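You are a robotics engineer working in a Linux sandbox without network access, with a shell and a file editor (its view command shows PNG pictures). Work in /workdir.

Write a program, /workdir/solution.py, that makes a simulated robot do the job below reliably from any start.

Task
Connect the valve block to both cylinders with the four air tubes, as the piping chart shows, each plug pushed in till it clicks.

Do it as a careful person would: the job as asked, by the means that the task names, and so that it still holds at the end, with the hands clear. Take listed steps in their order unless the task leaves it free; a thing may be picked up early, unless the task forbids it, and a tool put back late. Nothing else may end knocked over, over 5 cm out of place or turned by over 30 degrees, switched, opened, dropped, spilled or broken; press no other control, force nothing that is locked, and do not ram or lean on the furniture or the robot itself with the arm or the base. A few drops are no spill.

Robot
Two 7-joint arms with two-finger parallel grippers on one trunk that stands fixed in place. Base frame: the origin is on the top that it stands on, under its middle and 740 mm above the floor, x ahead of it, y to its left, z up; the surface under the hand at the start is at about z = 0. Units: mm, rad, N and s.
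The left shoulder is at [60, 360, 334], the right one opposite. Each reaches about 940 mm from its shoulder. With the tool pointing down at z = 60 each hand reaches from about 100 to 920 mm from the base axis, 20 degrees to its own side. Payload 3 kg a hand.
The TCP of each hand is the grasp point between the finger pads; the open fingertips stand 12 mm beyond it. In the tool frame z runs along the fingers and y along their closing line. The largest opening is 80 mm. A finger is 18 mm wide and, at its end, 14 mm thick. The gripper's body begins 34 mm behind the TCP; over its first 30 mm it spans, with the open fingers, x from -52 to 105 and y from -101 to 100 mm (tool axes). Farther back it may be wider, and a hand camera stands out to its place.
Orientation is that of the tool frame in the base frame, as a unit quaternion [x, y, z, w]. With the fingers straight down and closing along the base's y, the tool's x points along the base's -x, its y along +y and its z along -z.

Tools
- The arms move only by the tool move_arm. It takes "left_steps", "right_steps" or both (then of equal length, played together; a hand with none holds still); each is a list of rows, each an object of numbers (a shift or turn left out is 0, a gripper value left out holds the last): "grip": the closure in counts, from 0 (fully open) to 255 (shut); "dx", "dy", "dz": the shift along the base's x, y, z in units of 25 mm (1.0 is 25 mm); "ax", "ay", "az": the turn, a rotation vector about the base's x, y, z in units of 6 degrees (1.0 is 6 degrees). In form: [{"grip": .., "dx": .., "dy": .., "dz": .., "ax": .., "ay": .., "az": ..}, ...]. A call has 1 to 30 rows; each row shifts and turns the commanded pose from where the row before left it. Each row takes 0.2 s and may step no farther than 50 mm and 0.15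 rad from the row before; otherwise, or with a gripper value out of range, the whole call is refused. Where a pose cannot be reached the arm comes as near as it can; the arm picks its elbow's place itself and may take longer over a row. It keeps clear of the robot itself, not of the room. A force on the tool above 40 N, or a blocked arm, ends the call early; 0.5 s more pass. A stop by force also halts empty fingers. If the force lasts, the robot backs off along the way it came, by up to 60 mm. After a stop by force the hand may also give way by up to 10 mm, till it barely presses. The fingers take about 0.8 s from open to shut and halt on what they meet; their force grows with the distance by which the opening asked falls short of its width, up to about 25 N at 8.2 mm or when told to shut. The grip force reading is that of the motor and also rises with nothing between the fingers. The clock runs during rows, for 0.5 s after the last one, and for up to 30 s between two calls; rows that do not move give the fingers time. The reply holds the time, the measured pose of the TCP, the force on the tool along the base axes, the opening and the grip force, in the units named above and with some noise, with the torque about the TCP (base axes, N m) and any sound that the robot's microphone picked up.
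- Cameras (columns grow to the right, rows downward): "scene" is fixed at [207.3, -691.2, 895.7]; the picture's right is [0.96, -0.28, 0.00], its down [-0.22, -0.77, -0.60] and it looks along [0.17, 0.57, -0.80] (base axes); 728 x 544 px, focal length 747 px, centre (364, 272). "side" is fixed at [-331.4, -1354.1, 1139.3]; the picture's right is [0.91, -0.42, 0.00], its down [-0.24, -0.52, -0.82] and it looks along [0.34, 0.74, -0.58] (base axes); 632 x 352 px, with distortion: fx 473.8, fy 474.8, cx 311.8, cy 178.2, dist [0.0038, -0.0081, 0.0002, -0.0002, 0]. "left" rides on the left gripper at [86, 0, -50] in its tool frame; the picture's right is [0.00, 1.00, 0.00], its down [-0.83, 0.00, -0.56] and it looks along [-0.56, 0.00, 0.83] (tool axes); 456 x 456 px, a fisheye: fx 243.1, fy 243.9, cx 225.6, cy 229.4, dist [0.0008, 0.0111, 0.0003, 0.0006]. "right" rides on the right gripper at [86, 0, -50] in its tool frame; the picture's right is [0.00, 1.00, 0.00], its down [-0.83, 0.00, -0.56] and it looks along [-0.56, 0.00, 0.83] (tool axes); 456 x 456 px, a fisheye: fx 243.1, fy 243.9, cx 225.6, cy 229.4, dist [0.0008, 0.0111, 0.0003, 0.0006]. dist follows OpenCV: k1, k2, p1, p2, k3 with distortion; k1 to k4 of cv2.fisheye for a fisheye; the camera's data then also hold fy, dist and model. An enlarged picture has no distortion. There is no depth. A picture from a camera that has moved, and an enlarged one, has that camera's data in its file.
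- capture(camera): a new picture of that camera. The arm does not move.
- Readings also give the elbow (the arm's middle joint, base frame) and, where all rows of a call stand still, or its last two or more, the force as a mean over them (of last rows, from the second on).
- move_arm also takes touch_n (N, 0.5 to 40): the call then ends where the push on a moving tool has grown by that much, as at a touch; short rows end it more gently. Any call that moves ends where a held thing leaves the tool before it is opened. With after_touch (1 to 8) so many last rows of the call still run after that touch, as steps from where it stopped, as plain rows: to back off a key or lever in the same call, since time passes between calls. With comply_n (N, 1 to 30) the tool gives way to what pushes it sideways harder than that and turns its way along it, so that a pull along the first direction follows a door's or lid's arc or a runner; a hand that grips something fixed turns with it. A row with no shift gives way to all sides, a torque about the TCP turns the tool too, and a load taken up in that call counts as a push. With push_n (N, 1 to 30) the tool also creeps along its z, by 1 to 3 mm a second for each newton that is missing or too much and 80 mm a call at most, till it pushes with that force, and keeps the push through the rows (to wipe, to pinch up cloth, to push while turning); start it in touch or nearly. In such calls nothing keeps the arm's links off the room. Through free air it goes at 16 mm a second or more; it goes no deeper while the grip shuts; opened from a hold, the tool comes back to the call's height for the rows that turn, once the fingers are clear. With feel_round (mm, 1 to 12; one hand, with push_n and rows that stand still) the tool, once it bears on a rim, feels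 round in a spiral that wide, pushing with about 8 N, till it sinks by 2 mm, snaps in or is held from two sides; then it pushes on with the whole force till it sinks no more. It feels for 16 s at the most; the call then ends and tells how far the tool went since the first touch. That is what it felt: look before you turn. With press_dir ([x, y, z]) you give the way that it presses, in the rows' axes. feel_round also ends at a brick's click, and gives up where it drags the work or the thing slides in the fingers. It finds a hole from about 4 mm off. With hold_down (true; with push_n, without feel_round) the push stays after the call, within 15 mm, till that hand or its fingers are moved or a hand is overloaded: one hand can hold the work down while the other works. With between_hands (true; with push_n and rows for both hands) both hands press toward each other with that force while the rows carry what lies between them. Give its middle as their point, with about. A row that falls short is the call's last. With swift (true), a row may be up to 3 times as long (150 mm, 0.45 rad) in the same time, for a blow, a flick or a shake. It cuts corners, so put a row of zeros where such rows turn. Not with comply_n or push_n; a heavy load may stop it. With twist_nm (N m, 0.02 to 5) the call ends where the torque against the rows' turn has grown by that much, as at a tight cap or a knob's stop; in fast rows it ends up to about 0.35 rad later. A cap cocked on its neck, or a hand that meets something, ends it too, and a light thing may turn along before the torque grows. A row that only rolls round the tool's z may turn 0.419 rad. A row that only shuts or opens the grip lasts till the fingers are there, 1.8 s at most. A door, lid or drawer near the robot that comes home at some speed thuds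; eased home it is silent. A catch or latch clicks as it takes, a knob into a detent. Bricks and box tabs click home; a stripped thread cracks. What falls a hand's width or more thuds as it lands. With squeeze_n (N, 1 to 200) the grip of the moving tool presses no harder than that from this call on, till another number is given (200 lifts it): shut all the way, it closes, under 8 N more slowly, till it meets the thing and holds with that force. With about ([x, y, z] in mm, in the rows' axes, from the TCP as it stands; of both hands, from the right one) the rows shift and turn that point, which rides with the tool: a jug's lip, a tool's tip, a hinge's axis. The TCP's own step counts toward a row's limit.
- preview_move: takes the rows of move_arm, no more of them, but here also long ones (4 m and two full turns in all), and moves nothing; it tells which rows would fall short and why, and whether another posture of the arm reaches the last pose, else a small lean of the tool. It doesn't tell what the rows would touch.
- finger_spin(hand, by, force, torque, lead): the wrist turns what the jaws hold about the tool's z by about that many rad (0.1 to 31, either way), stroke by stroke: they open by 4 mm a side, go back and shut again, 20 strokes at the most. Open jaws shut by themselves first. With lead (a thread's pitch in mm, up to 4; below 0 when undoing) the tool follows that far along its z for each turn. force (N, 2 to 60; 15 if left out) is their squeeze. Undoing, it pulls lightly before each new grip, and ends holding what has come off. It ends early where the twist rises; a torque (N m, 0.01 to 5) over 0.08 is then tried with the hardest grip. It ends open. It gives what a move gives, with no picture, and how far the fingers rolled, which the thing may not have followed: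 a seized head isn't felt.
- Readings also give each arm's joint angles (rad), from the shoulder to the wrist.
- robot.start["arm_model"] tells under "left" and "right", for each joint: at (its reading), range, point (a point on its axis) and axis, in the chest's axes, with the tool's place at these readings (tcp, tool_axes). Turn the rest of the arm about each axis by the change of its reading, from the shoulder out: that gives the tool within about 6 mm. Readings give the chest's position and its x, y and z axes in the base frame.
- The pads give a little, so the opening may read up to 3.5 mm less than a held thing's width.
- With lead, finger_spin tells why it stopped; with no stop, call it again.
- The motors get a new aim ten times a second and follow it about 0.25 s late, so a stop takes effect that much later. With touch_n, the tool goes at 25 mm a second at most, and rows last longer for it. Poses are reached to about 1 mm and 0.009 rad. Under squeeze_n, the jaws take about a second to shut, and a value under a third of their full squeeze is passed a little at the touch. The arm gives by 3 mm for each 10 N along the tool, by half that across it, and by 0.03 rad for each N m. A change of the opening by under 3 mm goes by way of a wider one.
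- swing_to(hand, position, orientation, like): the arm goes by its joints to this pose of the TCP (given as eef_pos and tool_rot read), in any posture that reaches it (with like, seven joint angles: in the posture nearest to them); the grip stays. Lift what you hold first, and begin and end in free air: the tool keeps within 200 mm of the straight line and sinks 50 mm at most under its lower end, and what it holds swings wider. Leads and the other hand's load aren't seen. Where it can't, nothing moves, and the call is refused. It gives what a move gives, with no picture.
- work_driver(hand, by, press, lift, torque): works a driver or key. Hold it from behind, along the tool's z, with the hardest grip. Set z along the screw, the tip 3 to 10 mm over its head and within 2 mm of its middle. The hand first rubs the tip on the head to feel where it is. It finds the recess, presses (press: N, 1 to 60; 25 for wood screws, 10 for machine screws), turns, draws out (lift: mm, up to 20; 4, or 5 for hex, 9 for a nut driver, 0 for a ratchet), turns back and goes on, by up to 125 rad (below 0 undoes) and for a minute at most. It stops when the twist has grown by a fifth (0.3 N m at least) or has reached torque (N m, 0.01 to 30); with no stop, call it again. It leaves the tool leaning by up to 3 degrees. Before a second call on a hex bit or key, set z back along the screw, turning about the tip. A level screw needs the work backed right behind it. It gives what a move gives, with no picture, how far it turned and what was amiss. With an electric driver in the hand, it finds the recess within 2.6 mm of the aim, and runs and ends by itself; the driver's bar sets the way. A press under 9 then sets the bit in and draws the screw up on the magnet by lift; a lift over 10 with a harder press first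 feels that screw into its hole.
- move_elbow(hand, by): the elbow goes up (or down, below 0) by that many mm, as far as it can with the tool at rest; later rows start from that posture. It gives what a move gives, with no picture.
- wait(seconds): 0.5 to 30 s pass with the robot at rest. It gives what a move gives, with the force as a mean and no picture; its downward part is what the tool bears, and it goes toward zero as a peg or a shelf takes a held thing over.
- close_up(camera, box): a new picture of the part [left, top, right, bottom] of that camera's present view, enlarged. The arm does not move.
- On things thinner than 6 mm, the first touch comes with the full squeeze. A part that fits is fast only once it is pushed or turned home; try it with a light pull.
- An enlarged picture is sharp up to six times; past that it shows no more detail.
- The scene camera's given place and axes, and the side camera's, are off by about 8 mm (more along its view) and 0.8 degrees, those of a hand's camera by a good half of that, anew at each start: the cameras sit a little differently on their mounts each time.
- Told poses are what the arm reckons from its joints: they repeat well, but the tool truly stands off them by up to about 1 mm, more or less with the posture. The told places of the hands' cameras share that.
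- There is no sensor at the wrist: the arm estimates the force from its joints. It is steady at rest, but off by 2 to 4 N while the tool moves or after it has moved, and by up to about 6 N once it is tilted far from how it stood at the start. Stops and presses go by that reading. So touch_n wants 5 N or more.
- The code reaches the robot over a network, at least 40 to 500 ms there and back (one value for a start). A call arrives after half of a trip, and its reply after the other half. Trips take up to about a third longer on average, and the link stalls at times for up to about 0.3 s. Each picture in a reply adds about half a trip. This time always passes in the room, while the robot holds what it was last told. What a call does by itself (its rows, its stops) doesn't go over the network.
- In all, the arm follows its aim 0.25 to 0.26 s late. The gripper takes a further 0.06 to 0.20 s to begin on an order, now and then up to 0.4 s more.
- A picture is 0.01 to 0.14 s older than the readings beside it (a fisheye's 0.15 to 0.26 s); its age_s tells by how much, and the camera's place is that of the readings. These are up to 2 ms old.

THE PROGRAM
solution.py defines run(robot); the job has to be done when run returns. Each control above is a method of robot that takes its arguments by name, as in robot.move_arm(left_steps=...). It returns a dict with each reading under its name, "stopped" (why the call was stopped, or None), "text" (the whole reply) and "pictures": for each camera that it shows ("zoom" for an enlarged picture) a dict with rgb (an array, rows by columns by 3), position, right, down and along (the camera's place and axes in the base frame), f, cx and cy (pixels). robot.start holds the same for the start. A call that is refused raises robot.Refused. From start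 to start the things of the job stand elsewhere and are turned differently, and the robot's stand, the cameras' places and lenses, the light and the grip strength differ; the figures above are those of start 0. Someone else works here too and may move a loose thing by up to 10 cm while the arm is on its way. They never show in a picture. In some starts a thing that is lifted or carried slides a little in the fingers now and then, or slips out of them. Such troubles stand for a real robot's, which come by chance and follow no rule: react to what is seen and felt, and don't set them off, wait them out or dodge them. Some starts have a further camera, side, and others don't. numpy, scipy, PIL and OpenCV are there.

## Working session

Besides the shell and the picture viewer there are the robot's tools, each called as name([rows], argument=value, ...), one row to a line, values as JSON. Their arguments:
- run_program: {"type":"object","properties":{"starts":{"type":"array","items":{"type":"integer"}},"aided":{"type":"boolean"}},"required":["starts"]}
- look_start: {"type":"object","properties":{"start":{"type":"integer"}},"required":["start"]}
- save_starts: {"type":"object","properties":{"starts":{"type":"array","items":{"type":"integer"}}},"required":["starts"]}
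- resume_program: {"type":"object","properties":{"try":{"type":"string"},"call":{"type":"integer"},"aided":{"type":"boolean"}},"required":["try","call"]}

Start 0 reads:
time_s: 0.0
left_eef_pos: [563.3, 101.1, 387.5]
left_tool_rot: [0.0, 1.0, 0.0, -0.001]
left_ft_force: [0.0, 0.0, 0.0]
left_torque: [0.0, 0.0, 0.0]
left_opening: 80.0
left_grip_force: 0.1
left_joint angles: [0.407, 0.021, 0.068, 1.897, -0.002, 1.225, 0.476]
left_elbow: [139.1, 319.9, 648.0]
right_eef_pos: [533.0, -381.2, 380.6]
right_tool_rot: [0.0, 1.0, 0.0, 0.0]
right_ft_force: [0.0, 0.0, 0.0]
right_torque: [0.0, 0.0, 0.0]
right_opening: 80.0
right_grip_force: 0.0
right_joint angles: [-0.056, -0.258, 0.01, 2.227, 0.003, 1.171, -0.047]
right_elbow: [60.2, -358.9, 660.9]
chest position: [-0.1, -0.0, 334.0]
chest axes: [[1.0, 0.0004, 0.0], [-0.0004, 1.0, 0.0], [0.0, 0.0, 1.0]]
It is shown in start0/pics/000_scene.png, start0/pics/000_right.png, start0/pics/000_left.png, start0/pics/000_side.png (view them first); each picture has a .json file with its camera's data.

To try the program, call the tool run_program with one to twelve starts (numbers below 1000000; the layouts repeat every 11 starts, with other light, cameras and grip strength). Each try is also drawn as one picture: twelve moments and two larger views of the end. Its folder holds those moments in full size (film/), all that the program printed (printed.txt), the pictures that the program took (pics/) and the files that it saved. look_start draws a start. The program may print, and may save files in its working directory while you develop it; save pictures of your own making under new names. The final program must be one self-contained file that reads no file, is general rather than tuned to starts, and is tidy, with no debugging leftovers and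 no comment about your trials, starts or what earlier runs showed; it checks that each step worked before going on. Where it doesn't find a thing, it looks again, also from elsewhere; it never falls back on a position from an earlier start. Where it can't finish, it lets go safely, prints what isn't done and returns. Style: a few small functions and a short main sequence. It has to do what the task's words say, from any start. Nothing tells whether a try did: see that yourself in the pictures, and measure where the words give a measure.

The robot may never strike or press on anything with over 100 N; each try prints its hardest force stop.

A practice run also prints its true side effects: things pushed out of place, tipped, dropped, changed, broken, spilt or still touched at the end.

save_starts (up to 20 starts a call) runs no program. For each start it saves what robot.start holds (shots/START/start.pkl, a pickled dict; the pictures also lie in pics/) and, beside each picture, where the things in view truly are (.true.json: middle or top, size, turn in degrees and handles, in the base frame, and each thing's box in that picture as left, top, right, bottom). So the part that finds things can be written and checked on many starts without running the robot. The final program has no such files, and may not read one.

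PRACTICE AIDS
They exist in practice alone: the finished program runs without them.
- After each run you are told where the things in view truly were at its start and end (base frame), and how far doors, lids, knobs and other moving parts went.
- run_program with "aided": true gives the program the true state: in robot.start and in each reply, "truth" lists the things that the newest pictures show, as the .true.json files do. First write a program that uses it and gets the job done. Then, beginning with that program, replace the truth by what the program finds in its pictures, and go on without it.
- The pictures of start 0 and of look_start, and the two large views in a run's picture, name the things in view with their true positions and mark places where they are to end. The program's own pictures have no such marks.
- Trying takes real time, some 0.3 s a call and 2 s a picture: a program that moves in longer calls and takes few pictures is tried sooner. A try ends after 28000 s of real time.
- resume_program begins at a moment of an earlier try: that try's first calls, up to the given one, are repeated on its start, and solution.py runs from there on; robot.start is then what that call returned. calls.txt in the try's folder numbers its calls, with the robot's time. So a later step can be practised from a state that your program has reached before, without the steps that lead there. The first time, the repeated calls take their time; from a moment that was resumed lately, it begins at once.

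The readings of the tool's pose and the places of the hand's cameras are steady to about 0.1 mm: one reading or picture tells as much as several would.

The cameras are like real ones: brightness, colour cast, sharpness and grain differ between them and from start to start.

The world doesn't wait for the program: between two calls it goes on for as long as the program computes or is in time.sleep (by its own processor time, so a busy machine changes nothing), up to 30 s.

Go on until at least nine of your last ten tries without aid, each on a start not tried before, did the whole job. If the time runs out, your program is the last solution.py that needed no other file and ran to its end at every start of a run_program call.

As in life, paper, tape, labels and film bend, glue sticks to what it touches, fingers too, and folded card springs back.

```bash
cd /workdir; ls -laR . | head -50; cat start0/pics/*.json; nproc; free -g; python3 -c "import cv2, numpy, scipy; print(cv2.__version__, numpy.__version__, scipy.__version__)"; pip list 2>/dev/null
```

```text
.:
total 16
drwxr-xr-x  4 agent agent 4096 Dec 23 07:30 .
drwxr-xr-x 22 root  root  4096 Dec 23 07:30 ..
drwxr-xr-x  2 agent agent 4096 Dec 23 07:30 pics
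drwxr-xr-x  3 agent agent 4096 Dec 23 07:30 start0

./pics:
total 8
drwxr-xr-x 2 agent agent 4096 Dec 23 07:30 .
drwxr-xr-x 4 agent agent 4096 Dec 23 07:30 ..

./start0:
total 12
drwxr-xr-x 3 agent agent 4096 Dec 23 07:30 .
drwxr-xr-x 4 agent agent 4096 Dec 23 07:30 ..
drwxr-xr-x 2 agent agent 4096 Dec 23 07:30 pics

./start0/pics:
total 1536
drwxr-xr-x 2 agent agent   4096 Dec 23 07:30 .
drwxr-xr-x 3 agent agent   4096 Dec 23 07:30 ..
-rw-r--r-- 1 agent agent    268 Jan  1  1970 000_left.json
-rw-r--r-- 1 agent agent 338534 Jan  1  1970 000_left.png
-rw-r--r-- 1 agent agent    269 Jan  1  1970 000_right.json
-rw-r--r-- 1 agent agent 279253 Jan  1  1970 000_right.png
-rw-r--r-- 1 agent agent    195 Jan  1  1970 000_scene.json
-rw-r--r-- 1 agent agent 594454 Jan  1  1970 000_scene.png
-rw-r--r-- 1 agent agent    278 Jan  1  1970 000_side.json
-rw-r--r-- 1 agent agent 325746 Jan  1  1970 000_side.png
{"position": [476.5, 101.0, 438.4], "right": [-0.0001, 1.0, 0.0004], "down": [0.8283, -0.0001, 0.5603], "along": [0.5603, 0.0004, -0.8283], "f": 243.1, "cx": 225.6, "cy": 229.4, "fy": 243.9, "dist": [0.0008, 0.0111, 0.0003, 0.0006], "model": "fisheye", "age_s": 0.188}{"position": [446.2, -381.3, 432.2], "right": [-0.0001, 1.0, 0.0009], "down": [0.8265, -0.0004, 0.5629], "along": [0.5629, 0.0008, -0.8265], "f": 243.1, "cx": 225.6, "cy": 229.4, "fy": 243.9, "dist": [0.0008, 0.0111, 0.0003, 0.0006], "model": "fisheye", "age_s": 0.158}{"position": [207.3, -691.2, 895.7], "right": [0.9609, -0.277, 0.0], "down": [-0.2222, -0.7708, -0.5971], "along": [0.1654, 0.5737, -0.8022], "f": 747.3, "cx": 364.0, "cy": 272.0, "age_s": 0.079}{"position": [-331.4, -1354.1, 1139.3], "right": [0.9073, -0.4204, 0.0], "down": [-0.2421, -0.5224, -0.8176], "along": [0.3437, 0.7418, -0.5758], "f": 473.8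, "cx": 311.8, "cy": 178.2, "fy": 474.8, "dist": [0.0038, -0.0081, 0.0002, -0.0002, 0], "model": "radial", "age_s": 0.103}2
               total        used        free      shared  buff/cache   available
Mem:               3           0           3           0           0           3
Swap:              0           0           0
4.12.0 2.3.5 1.16.1
```

View /workdir/start0/pics/000_scene.png

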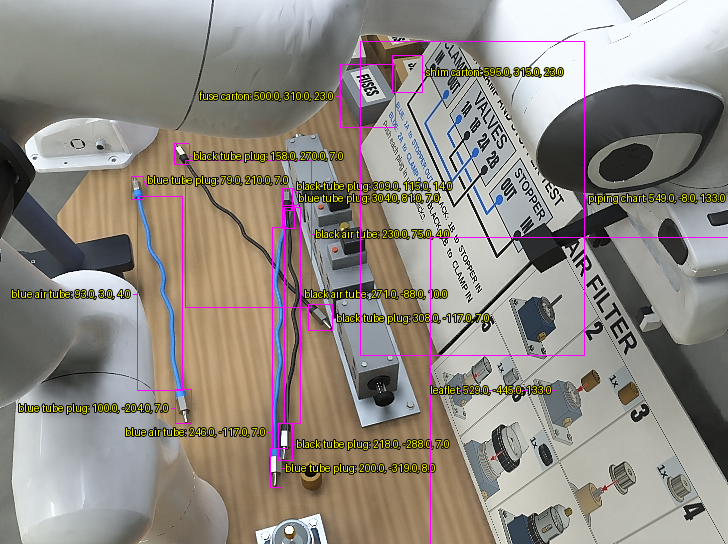

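View /workdir/start0/pics/000_right.png

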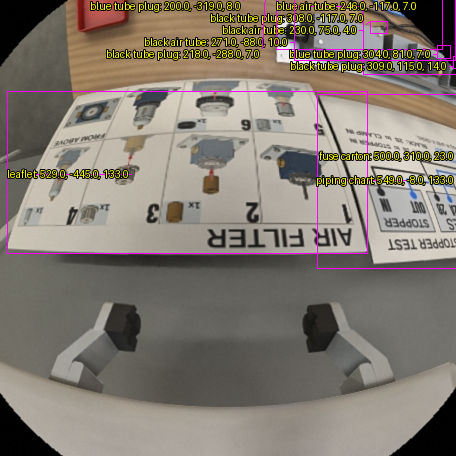

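View /workdir/start0/pics/000_left.png

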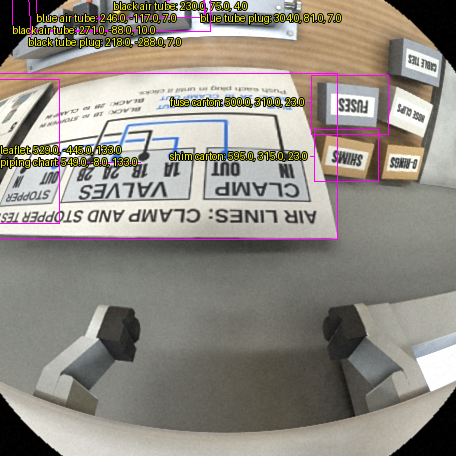

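View /workdir/start0/pics/000_side.png

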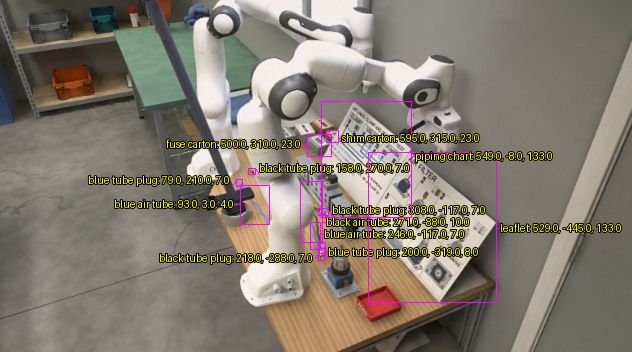

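save_starts(starts=[0,1,2,3,4,5,6,7,8,9,10,11,12,13,14,15,16,17,18,19])

```text
shots/0: start.pkl, pics/000_scene.true.json, pics/000_right.true.json, pics/000_left.true.json, pics/000_side.true.json
shots/1: start.pkl, pics/000_scene.true.json, pics/000_right.true.json, pics/000_left.true.json, pics/000_side.true.json
shots/2: start.pkl, pics/000_scene.true.json, pics/000_right.true.json, pics/000_left.true.json, pics/000_side.true.json
shots/3: start.pkl, pics/000_scene.true.json, pics/000_right.true.json, pics/000_left.true.json, pics/000_side.true.json
shots/4: start.pkl, pics/000_scene.true.json, pics/000_right.true.json, pics/000_left.true.json, pics/000_side.true.json
shots/5: start.pkl, pics/000_scene.true.json, pics/000_right.true.json, pics/000_left.true.json, pics/000_side.true.json
shots/6: start.pkl, pics/000_scene.true.json, pics/000_right.true.json, pics/000_left.true.json, pics/000_side.true.json
shots/7: start.pkl, pics/000_scene.true.json, pics/000_right.true.json, pics/000_left.true.json, pics/000_side.true.json
shots/8: start.pkl, pics/000_scene.true.json, pics/000_right.true.json, pics/000_left.true.json, pics/000_side.true.json
shots/9: start.pkl, pics/000_scene.true.json, pics/000_right.true.json, pics/000_left.true.json, pics/000_side.true.json
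shots/10: start.pkl, pics/000_scene.true.json, pics/000_right.true.json, pics/000_left.true.json, pics/000_side.true.json
shots/11: start.pkl, pics/000_scene.true.json, pics/000_right.true.json, pics/000_left.true.json, pics/000_side.true.json
shots/12: start.pkl, pics/000_scene.true.json, pics/000_right.true.json, pics/000_left.true.json, pics/000_side.true.json
shots/13: start.pkl, pics/000_scene.true.json, pics/000_right.true.json, pics/000_left.true.json, pics/000_side.true.json
shots/14: start.pkl, pics/000_scene.true.json, pics/000_right.true.json, pics/000_left.true.json, pics/000_side.true.json
shots/15: start.pkl, pics/000_scene.true.json, pics/000_right.true.json, pics/000_left.true.json, pics/000_side.true.json
shots/16: start.pkl, pics/000_scene.true.json, pics/000_right.true.json, pics/000_left.true.json, pics/000_side.true.json
shots/17: start.pkl, pics/000_scene.true.json, pics/000_right.true.json, pics/000_left.true.json, pics/000_side.true.json
shots/18: start.pkl, pics/000_scene.true.json, pics/000_right.true.json, pics/000_left.true.json, pics/000_side.true.json
shots/19: start.pkl, pics/000_scene.true.json, pics/000_right.true.json, pics/000_left.true.json, pics/000_side.true.json
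```

look_start(start=1)

```text
time_s: 0.0
left_eef_pos: [546.3, 151.4, 336.8]
left_tool_rot: [-0.002, 1.0, -0.001, -0.001]
left_ft_force: [0.0, 0.0, 0.0]
left_torque: [0.0, 0.0, 0.0]
left_opening: 80.0
left_grip_force: 0.1
left_joint angles: [0.295, -0.058, 0.108, 2.124, 0.009, 1.075, 0.401]
left_elbow: [117.9, 333.0, 654.0]
right_eef_pos: [529.0, -331.5, 354.0]
right_tool_rot: [0.0, 1.0, 0.0, 0.0]
right_ft_force: [0.0, 0.0, 0.0]
right_torque: [0.0, 0.0, 0.0]
right_opening: 80.0
right_grip_force: 0.0
right_joint angles: [-0.01, -0.25, 0.066, 2.288, 0.019, 1.103, 0.045]
right_elbow: [61.9, -355.0, 661.0]
chest position: [-0.1, -0.1, 333.9]
chest axes: [[1.0, 0.0, 0.0], [0.0, 1.0, 0.0], [0.0, 0.0, 1.0]]
pictures: runs/002_start1/pics/000_scene.png, runs/002_start1/pics/000_right.png, runs/002_start1/pics/000_left.png, runs/002_start1/pics/000_side.png
```

```bash
cd /workdir; cat shots/0/pics/000_scene.true.json; echo; cat shots/0/pics/000_left.true.json; python3 -c "
import pickle
d=pickle.load(open('shots/0/start.pkl','rb'))
for k,v in d.items():
    if k!='pictures': print(k, v)
for k,v in d['pictures'].items(): print(k, {a:(b if a!='rgb' else b.shape) for a,b in v.items()})
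"
```

```text
{"time_s": 0.0, "things": [{"name": "blue air tube", "centre": [93.0, 3.0, 4.0], "corners": [[80.0, 187.0, 7.0], [99.0, -181.0, 7.0], [99.0, -181.0, 7.0], [80.0, 187.0, 7.0]], "top_z": 7.0, "box": [137, 196, 182, 390]}, {"name": "blue tube plug", "centre": [79.0, 210.0, 7.0], "size": [14.0, 16.0, 48.0], "yaw": -83.0, "tilt": 90, "foot_top_z": [0.0, 14.0], "box": [131, 176, 143, 199]}, {"name": "blue tube plug", "centre": [100.0, -204.0, 7.0], "size": [14.0, 16.0, 48.0], "yaw": -66.0, "tilt": 90, "foot_top_z": [0.0, 14.0], "box": [175, 389, 191, 423]}, {"name": "black air tube", "centre": [230.0, 75.0, 4.0], "corners": [[165.0, 248.0, 7.0], [299.0, -96.0, 7.0], [299.0, -96.0, 7.0], [165.0, 248.0, 7.0]], "top_z": 7.0, "box": [185, 160, 311, 307]}, {"name": "black tube plug", "centre": [158.0, 270.0, 7.0], "size": [14.0, 16.0, 48.0], "yaw": -98.0, "tilt": 90, "foot_top_z": [0.0, 14.0], "box": [174, 143, 189, 164]}, {"name": "black tube plug", "centre": [308.0, -117.0, 7.0], "size": [14.0, 16.0, 48.0], "yaw": -62.0, "tilt": 91, "foot_top_z": [0.0, 14.0], "box": [308, 304, 332, 330]}, {"name": "blue air tube", "centre": [246.0, -117.0, 7.0], "corners": [[204.0, -297.0, 8.0], [204.0, -297.0, 8.0], [295.0, 60.0, 8.0], [295.0, 60.0, 8.0]], "top_z": 11.0, "box": [272, 227, 287, 448]}, {"name": "blue tube plug", "centre": [304.0, 81.0, 7.0], "size": [14.0, 16.0, 48.0], "yaw": -22.0, "tilt": 87, "foot_top_z": [-4.0, 19.0], "box": [282, 205, 294, 228]}, {"name": "blue tube plug", "centre": [200.0, -319.0, 8.0], "size": [14.0, 16.0, 48.0], "yaw": 168.0, "tilt": 90, "foot_top_z": [-3.0, 18.0], "box": [270, 448, 281, 487]}, {"name": "black air tube", "centre": [271.0, -88.0, 10.0], "corners": [[225.0, -266.0, 7.0], [225.0, -266.0, 7.0], [305.0, 92.0, 17.0], [305.0, 92.0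, 17.0]], "top_z": 18.0, "box": [284, 207, 300, 423]}, {"name": "black tube plug", "centre": [309.0, 115.0, 14.0], "size": [14.0, 16.0, 48.0], "yaw": 66.0, "tilt": 83, "foot_top_z": [4.0, 24.0], "box": [282, 188, 292, 210]}, {"name": "black tube plug", "centre": [218.0, -288.0, 7.0], "size": [14.0, 16.0, 48.0], "yaw": -147.0, "tilt": 90, "foot_top_z": [0.0, 14.0], "box": [278, 423, 292, 460]}, {"name": "leaflet", "centre": [529.0, -445.0, 133.0], "size": [420.0, 193.0, 265.0], "yaw": -90.0, "tilt": 0, "foot_top_z": [0.0, 265.0], "box": [430, 237, 728, 544]}, {"name": "piping chart", "centre": [549.0, -8.0, 133.0], "size": [420.0, 193.0, 265.0], "yaw": -91.0, "tilt": 0, "foot_top_z": [0.0, 265.0], "box": [360, 41, 584, 355]}, {"name": "shim carton", "centre": [595.0, 315.0, 23.0], "size": [100.0, 70.0, 45.0], "yaw": -93.0, "tilt": 0, "foot_top_z": [0.0, 45.0], "box": [392, 55, 422, 92]}, {"name": "fuse carton", "centre": [500.0, 310.0, 23.0], "size": [100.0, 70.0, 45.0], "yaw": -85.0, "tilt": 0, "foot_top_z": [0.0, 45.0], "box": [340, 64, 395, 127]}]}
{"time_s": 0.0, "things": [{"name": "blue air tube", "centre": [93.0, 3.0, 4.0], "corners": [[80.0, 187.0, 7.0], [99.0, -181.0, 7.0], [99.0, -181.0, 7.0], [80.0, 187.0, 7.0]], "top_z": 7.0}, {"name": "blue tube plug", "centre": [79.0, 210.0, 7.0], "size": [14.0, 16.0, 48.0], "yaw": -83.0, "tilt": 90, "foot_top_z": [0.0, 14.0]}, {"name": "blue tube plug", "centre": [100.0, -204.0, 7.0], "size": [14.0, 16.0, 48.0], "yaw": -66.0, "tilt": 90, "foot_top_z": [0.0, 14.0]}, {"name": "black air tube", "centre": [230.0, 75.0, 4.0], "corners": [[165.0, 248.0, 7.0], [299.0, -96.0, 7.0], [299.0, -96.0, 7.0], [165.0, 248.0, 7.0]], "top_z": 7.0, "box": [113, -53, 226, -8]}, {"name": "black tube plug", "centre": [158.0, 270.0, 7.0], "size":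 [14.0, 16.0, 48.0], "yaw": -98.0, "tilt": 90, "foot_top_z": [0.0, 14.0]}, {"name": "black tube plug", "centre": [308.0, -117.0, 7.0], "size": [14.0, 16.0, 48.0], "yaw": -62.0, "tilt": 91, "foot_top_z": [0.0, 14.0]}, {"name": "blue air tube", "centre": [246.0, -117.0, 7.0], "corners": [[204.0, -297.0, 8.0], [204.0, -297.0, 8.0], [295.0, 60.0, 8.0], [295.0, 60.0, 8.0]], "top_z": 11.0, "box": [36, -53, 204, 17]}, {"name": "blue tube plug", "centre": [304.0, 81.0, 7.0], "size": [14.0, 16.0, 48.0], "yaw": -22.0, "tilt": 87, "foot_top_z": [-4.0, 19.0], "box": [200, -25, 211, -21]}, {"name": "blue tube plug", "centre": [200.0, -319.0, 8.0], "size": [14.0, 16.0, 48.0], "yaw": 168.0, "tilt": 90, "foot_top_z": [-3.0, 18.0]}, {"name": "black air tube", "centre": [271.0, -88.0, 10.0], "corners": [[225.0, -266.0, 7.0], [225.0, -266.0, 7.0], [305.0, 92.0, 17.0], [305.0, 92.0, 17.0]], "top_z": 18.0, "box": [12, -53, 210, 31]}, {"name": "black tube plug", "centre": [309.0, 115.0, 14.0], "size": [14.0, 16.0, 48.0], "yaw": 66.0, "tilt": 83, "foot_top_z": [4.0, 24.0]}, {"name": "black tube plug", "centre": [218.0, -288.0, 7.0], "size": [14.0, 16.0, 48.0], "yaw": -147.0, "tilt": 90, "foot_top_z": [0.0, 14.0], "box": [28, -10, 34, -6]}, {"name": "leaflet", "centre": [529.0, -445.0, 133.0], "size": [420.0, 193.0, 265.0], "yaw": -90.0, "tilt": 0, "foot_top_z": [0.0, 265.0], "box": [-56, 79, 59, 223]}, {"name": "piping chart", "centre": [549.0, -8.0, 133.0], "size": [420.0, 193.0, 265.0], "yaw": -91.0, "tilt": 0, "foot_top_z": [0.0, 265.0], "box": [-19, 73, 337, 239]}, {"name": "shim carton", "centre": [595.0, 315.0, 23.0], "size": [100.0, 70.0, 45.0], "yaw": -93.0, "tilt": 0, "foot_top_z": [0.0, 45.0], "box": [314, 129, 378, 181]}, {"name": "fuse carton", "centre": [500.0, 310.0, 23.0], "size":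 [100.0, 70.0, 45.0], "yaw": -85.0, "tilt": 0, "foot_top_z": [0.0, 45.0], "box": [311, 75, 388, 134]}]}stopped None
text time_s: 0.0
left_eef_pos: [563.3, 101.1, 387.5]
left_tool_rot: [0.0, 1.0, 0.0, -0.001]
left_ft_force: [0.0, 0.0, 0.0]
left_torque: [0.0, 0.0, 0.0]
left_opening: 80.0
left_grip_force: 0.1
left_joint angles: [0.407, 0.021, 0.068, 1.897, -0.002, 1.225, 0.476]
left_elbow: [139.1, 319.9, 648.0]
right_eef_pos: [533.0, -381.2, 380.6]
right_tool_rot: [0.0, 1.0, 0.0, 0.0]
right_ft_force: [0.0, 0.0, 0.0]
right_torque: [0.0, 0.0, 0.0]
right_opening: 80.0
right_grip_force: 0.0
right_joint angles: [-0.056, -0.258, 0.01, 2.227, 0.003, 1.171, -0.047]
right_elbow: [60.2, -358.9, 660.9]
chest position: [-0.1, -0.0, 334.0]
chest axes: [[1.0, 0.0004, 0.0], [-0.0004, 1.0, 0.0], [0.0, 0.0, 1.0]]
time_s 0.0
left_eef_pos [563.3, 101.1, 387.5]
left_tool_rot [0.0, 1.0, 0.0, -0.001]
left_ft_force [0.0, 0.0, 0.0]
left_torque [0.0, 0.0, 0.0]
left_opening 80.0
left_grip_force 0.1
left_joint angles [0.407, 0.021, 0.068, 1.897, -0.002, 1.225, 0.476]
left_elbow [139.1, 319.9, 648.0]
right_eef_pos [533.0, -381.2, 380.6]
right_tool_rot [0.0, 1.0, 0.0, 0.0]
right_ft_force [0.0, 0.0, 0.0]
right_torque [0.0, 0.0, 0.0]
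right_opening 80.0
right_grip_force 0.0
right_joint angles [-0.056, -0.258, 0.01, 2.227, 0.003, 1.171, -0.047]
right_elbow [60.2, -358.9, 660.9]
chest position [-0.1, -0.0, 334.0]
chest axes [[1.0, 0.0004, 0.0], [-0.0004, 1.0, 0.0], [0.0, 0.0, 1.0]]
arm_model {'left': {'at': [0.40736, 0.02164, 0.06842, 1.897, -0.00105, 1.22505, 0.47578], 'range': [[-2.86234, 2.86234], [-1.72788, 1.72788], [-2.86234, 2.86234], [0.10472, 3.03687], [-2.86234, 2.86234], [-0.57596, 3.12414], [-3.64774, 2.07694]], 'point': [[60.0, 360.0, 0.0], [60.0, 360.0, 0.0], [66.3, 357.3, 316.0], [139.6, 319.5, 314.2], [485.5, 141.2, 260.9], [485.5, 141.2, 260.9], [563.5, 100.9, 153.7]], 'axis': [[0.0, 0.0, -1.0], [0.3961, 0.9182, 0.0], [-0.0198, 0.0085, -0.9998], [0.458, 0.8889, -0.0015], [-0.8355, 0.431, 0.3408], [0.4583, 0.8888, -0.0005], [0.002, -0.0005, 1.0]], 'slides': [False, False, False, False, False, False, False], 'tcp': [563.3, 101.0, 53.7], 'tool_axes': [[-1.0, 0.0003, 0.002], [0.0003, 1.0, 0.0005], [-0.002, 0.0005, -1.0]]}, 'right': {'at': [-0.05585, -0.25744, 0.00977, 2.22687, 0.00367, 1.17164, -0.04765], 'range': [[-2.86234, 2.86234], [-1.72788, 1.72788], [-2.86234, 2.86234], [0.10472, 3.03687], [-2.86234, 2.86234], [-0.57596, 3.12414], [-3.64774, 2.07694]], 'point': [[60.0, -360.0, 0.0], [60.0, -360.0, 0.0], [-20.3, -355.5, 305.6], [59.4, -359.2, 326.6], [444.9, -377.2, 253.6], [444.9, -377.2, 253.6], [532.8, -381.3, 146.7]], 'axis': [[0.0, 0.0, 1.0], [0.0558, 0.9984, 0.0], [-0.2542, 0.0142, 0.967], [0.0464, 0.9989, -0.0025], [0.9206, -0.0437, -0.3881], [0.0478, 0.9989, 0.0008], [0.0007, 0.0008, -1.0]], 'slides': [False, False, False, False, False, False, False], 'tcp': [532.9, -381.3, 46.7], 'tool_axes': [[-1.0, 0.0002, -0.0007], [0.0002, 1.0, 0.0008], [0.0007, 0.0008, -1.0]]}}
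scene {'position': array([ 207.3, -691.2,  895.7]), 'right': array([ 0.9609, -0.277 ,  0.    ]), 'down': array([-0.2222, -0.7708, -0.5971]), 'along': array([ 0.1654,  0.5737, -0.8022]), 'f': 747.3, 'cx': 364.0, 'cy': 272.0, 'age_s': 0.079, 'rgb': (544, 728, 3)}
right {'position': array([ 446.2, -381.3,  432.2]), 'right': array([-1.e-04,  1.e+00,  9.e-04]), 'down': array([ 8.265e-01, -4.000e-04,  5.629e-01]), 'along': array([ 5.629e-01,  8.000e-04, -8.265e-01]), 'f': 243.1, 'cx': 225.6, 'cy': 229.4, 'fy': 243.9, 'dist': array([0.0008, 0.0111, 0.0003, 0.0006]), 'model': 'fisheye', 'age_s': 0.158, 'rgb': (456, 456, 3)}
left {'position': array([476.5, 101. , 438.4]), 'right': array([-1.e-04,  1.e+00,  4.e-04]), 'down': array([ 8.283e-01, -1.000e-04,  5.603e-01]), 'along': array([ 5.603e-01,  4.000e-04, -8.283e-01]), 'f': 243.1, 'cx': 225.6, 'cy': 229.4, 'fy': 243.9, 'dist': array([0.0008, 0.0111, 0.0003, 0.0006]), 'model': 'fisheye', 'age_s': 0.188, 'rgb': (456, 456, 3)}
side {'position': array([ -331.4, -1354.1,  1139.3]), 'right': array([ 0.9073, -0.4204,  0.    ]), 'down': array([-0.2421, -0.5224, -0.8176]), 'along': array([ 0.3437,  0.7418, -0.5758]), 'f': 473.8, 'cx': 311.8, 'cy': 178.2, 'fy': 474.8, 'dist': array([ 0.0038, -0.0081,  0.0002, -0.0002,  0.    ]), 'model': 'radial', 'age_s': 0.103, 'rgb': (352, 632, 3)}
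```

```bash
cd /workdir; mkdir -p v; python3 -c "
import cv2,numpy as np
for g in range(3):
    ims=[cv2.imread(f'shots/{i}/pics/000_scene.png') for i in range(g*4,g*4+4)]
    print([i.shape for i in ims])
    ims=[cv2.resize(i,(728,544)) for i in ims]
    cv2.imwrite(f'v/sc{g}.png',np.vstack([np.hstack(ims[:2]),np.hstack(ims[2:])]))
"
```

```text
[(544, 728, 3), (544, 728, 3), (544, 728, 3), (544, 728, 3)]
[(544, 728, 3), (544, 728, 3), (544, 728, 3), (544, 728, 3)]
[(544, 728, 3), (544, 728, 3), (544, 728, 3), (544, 728, 3)]
```

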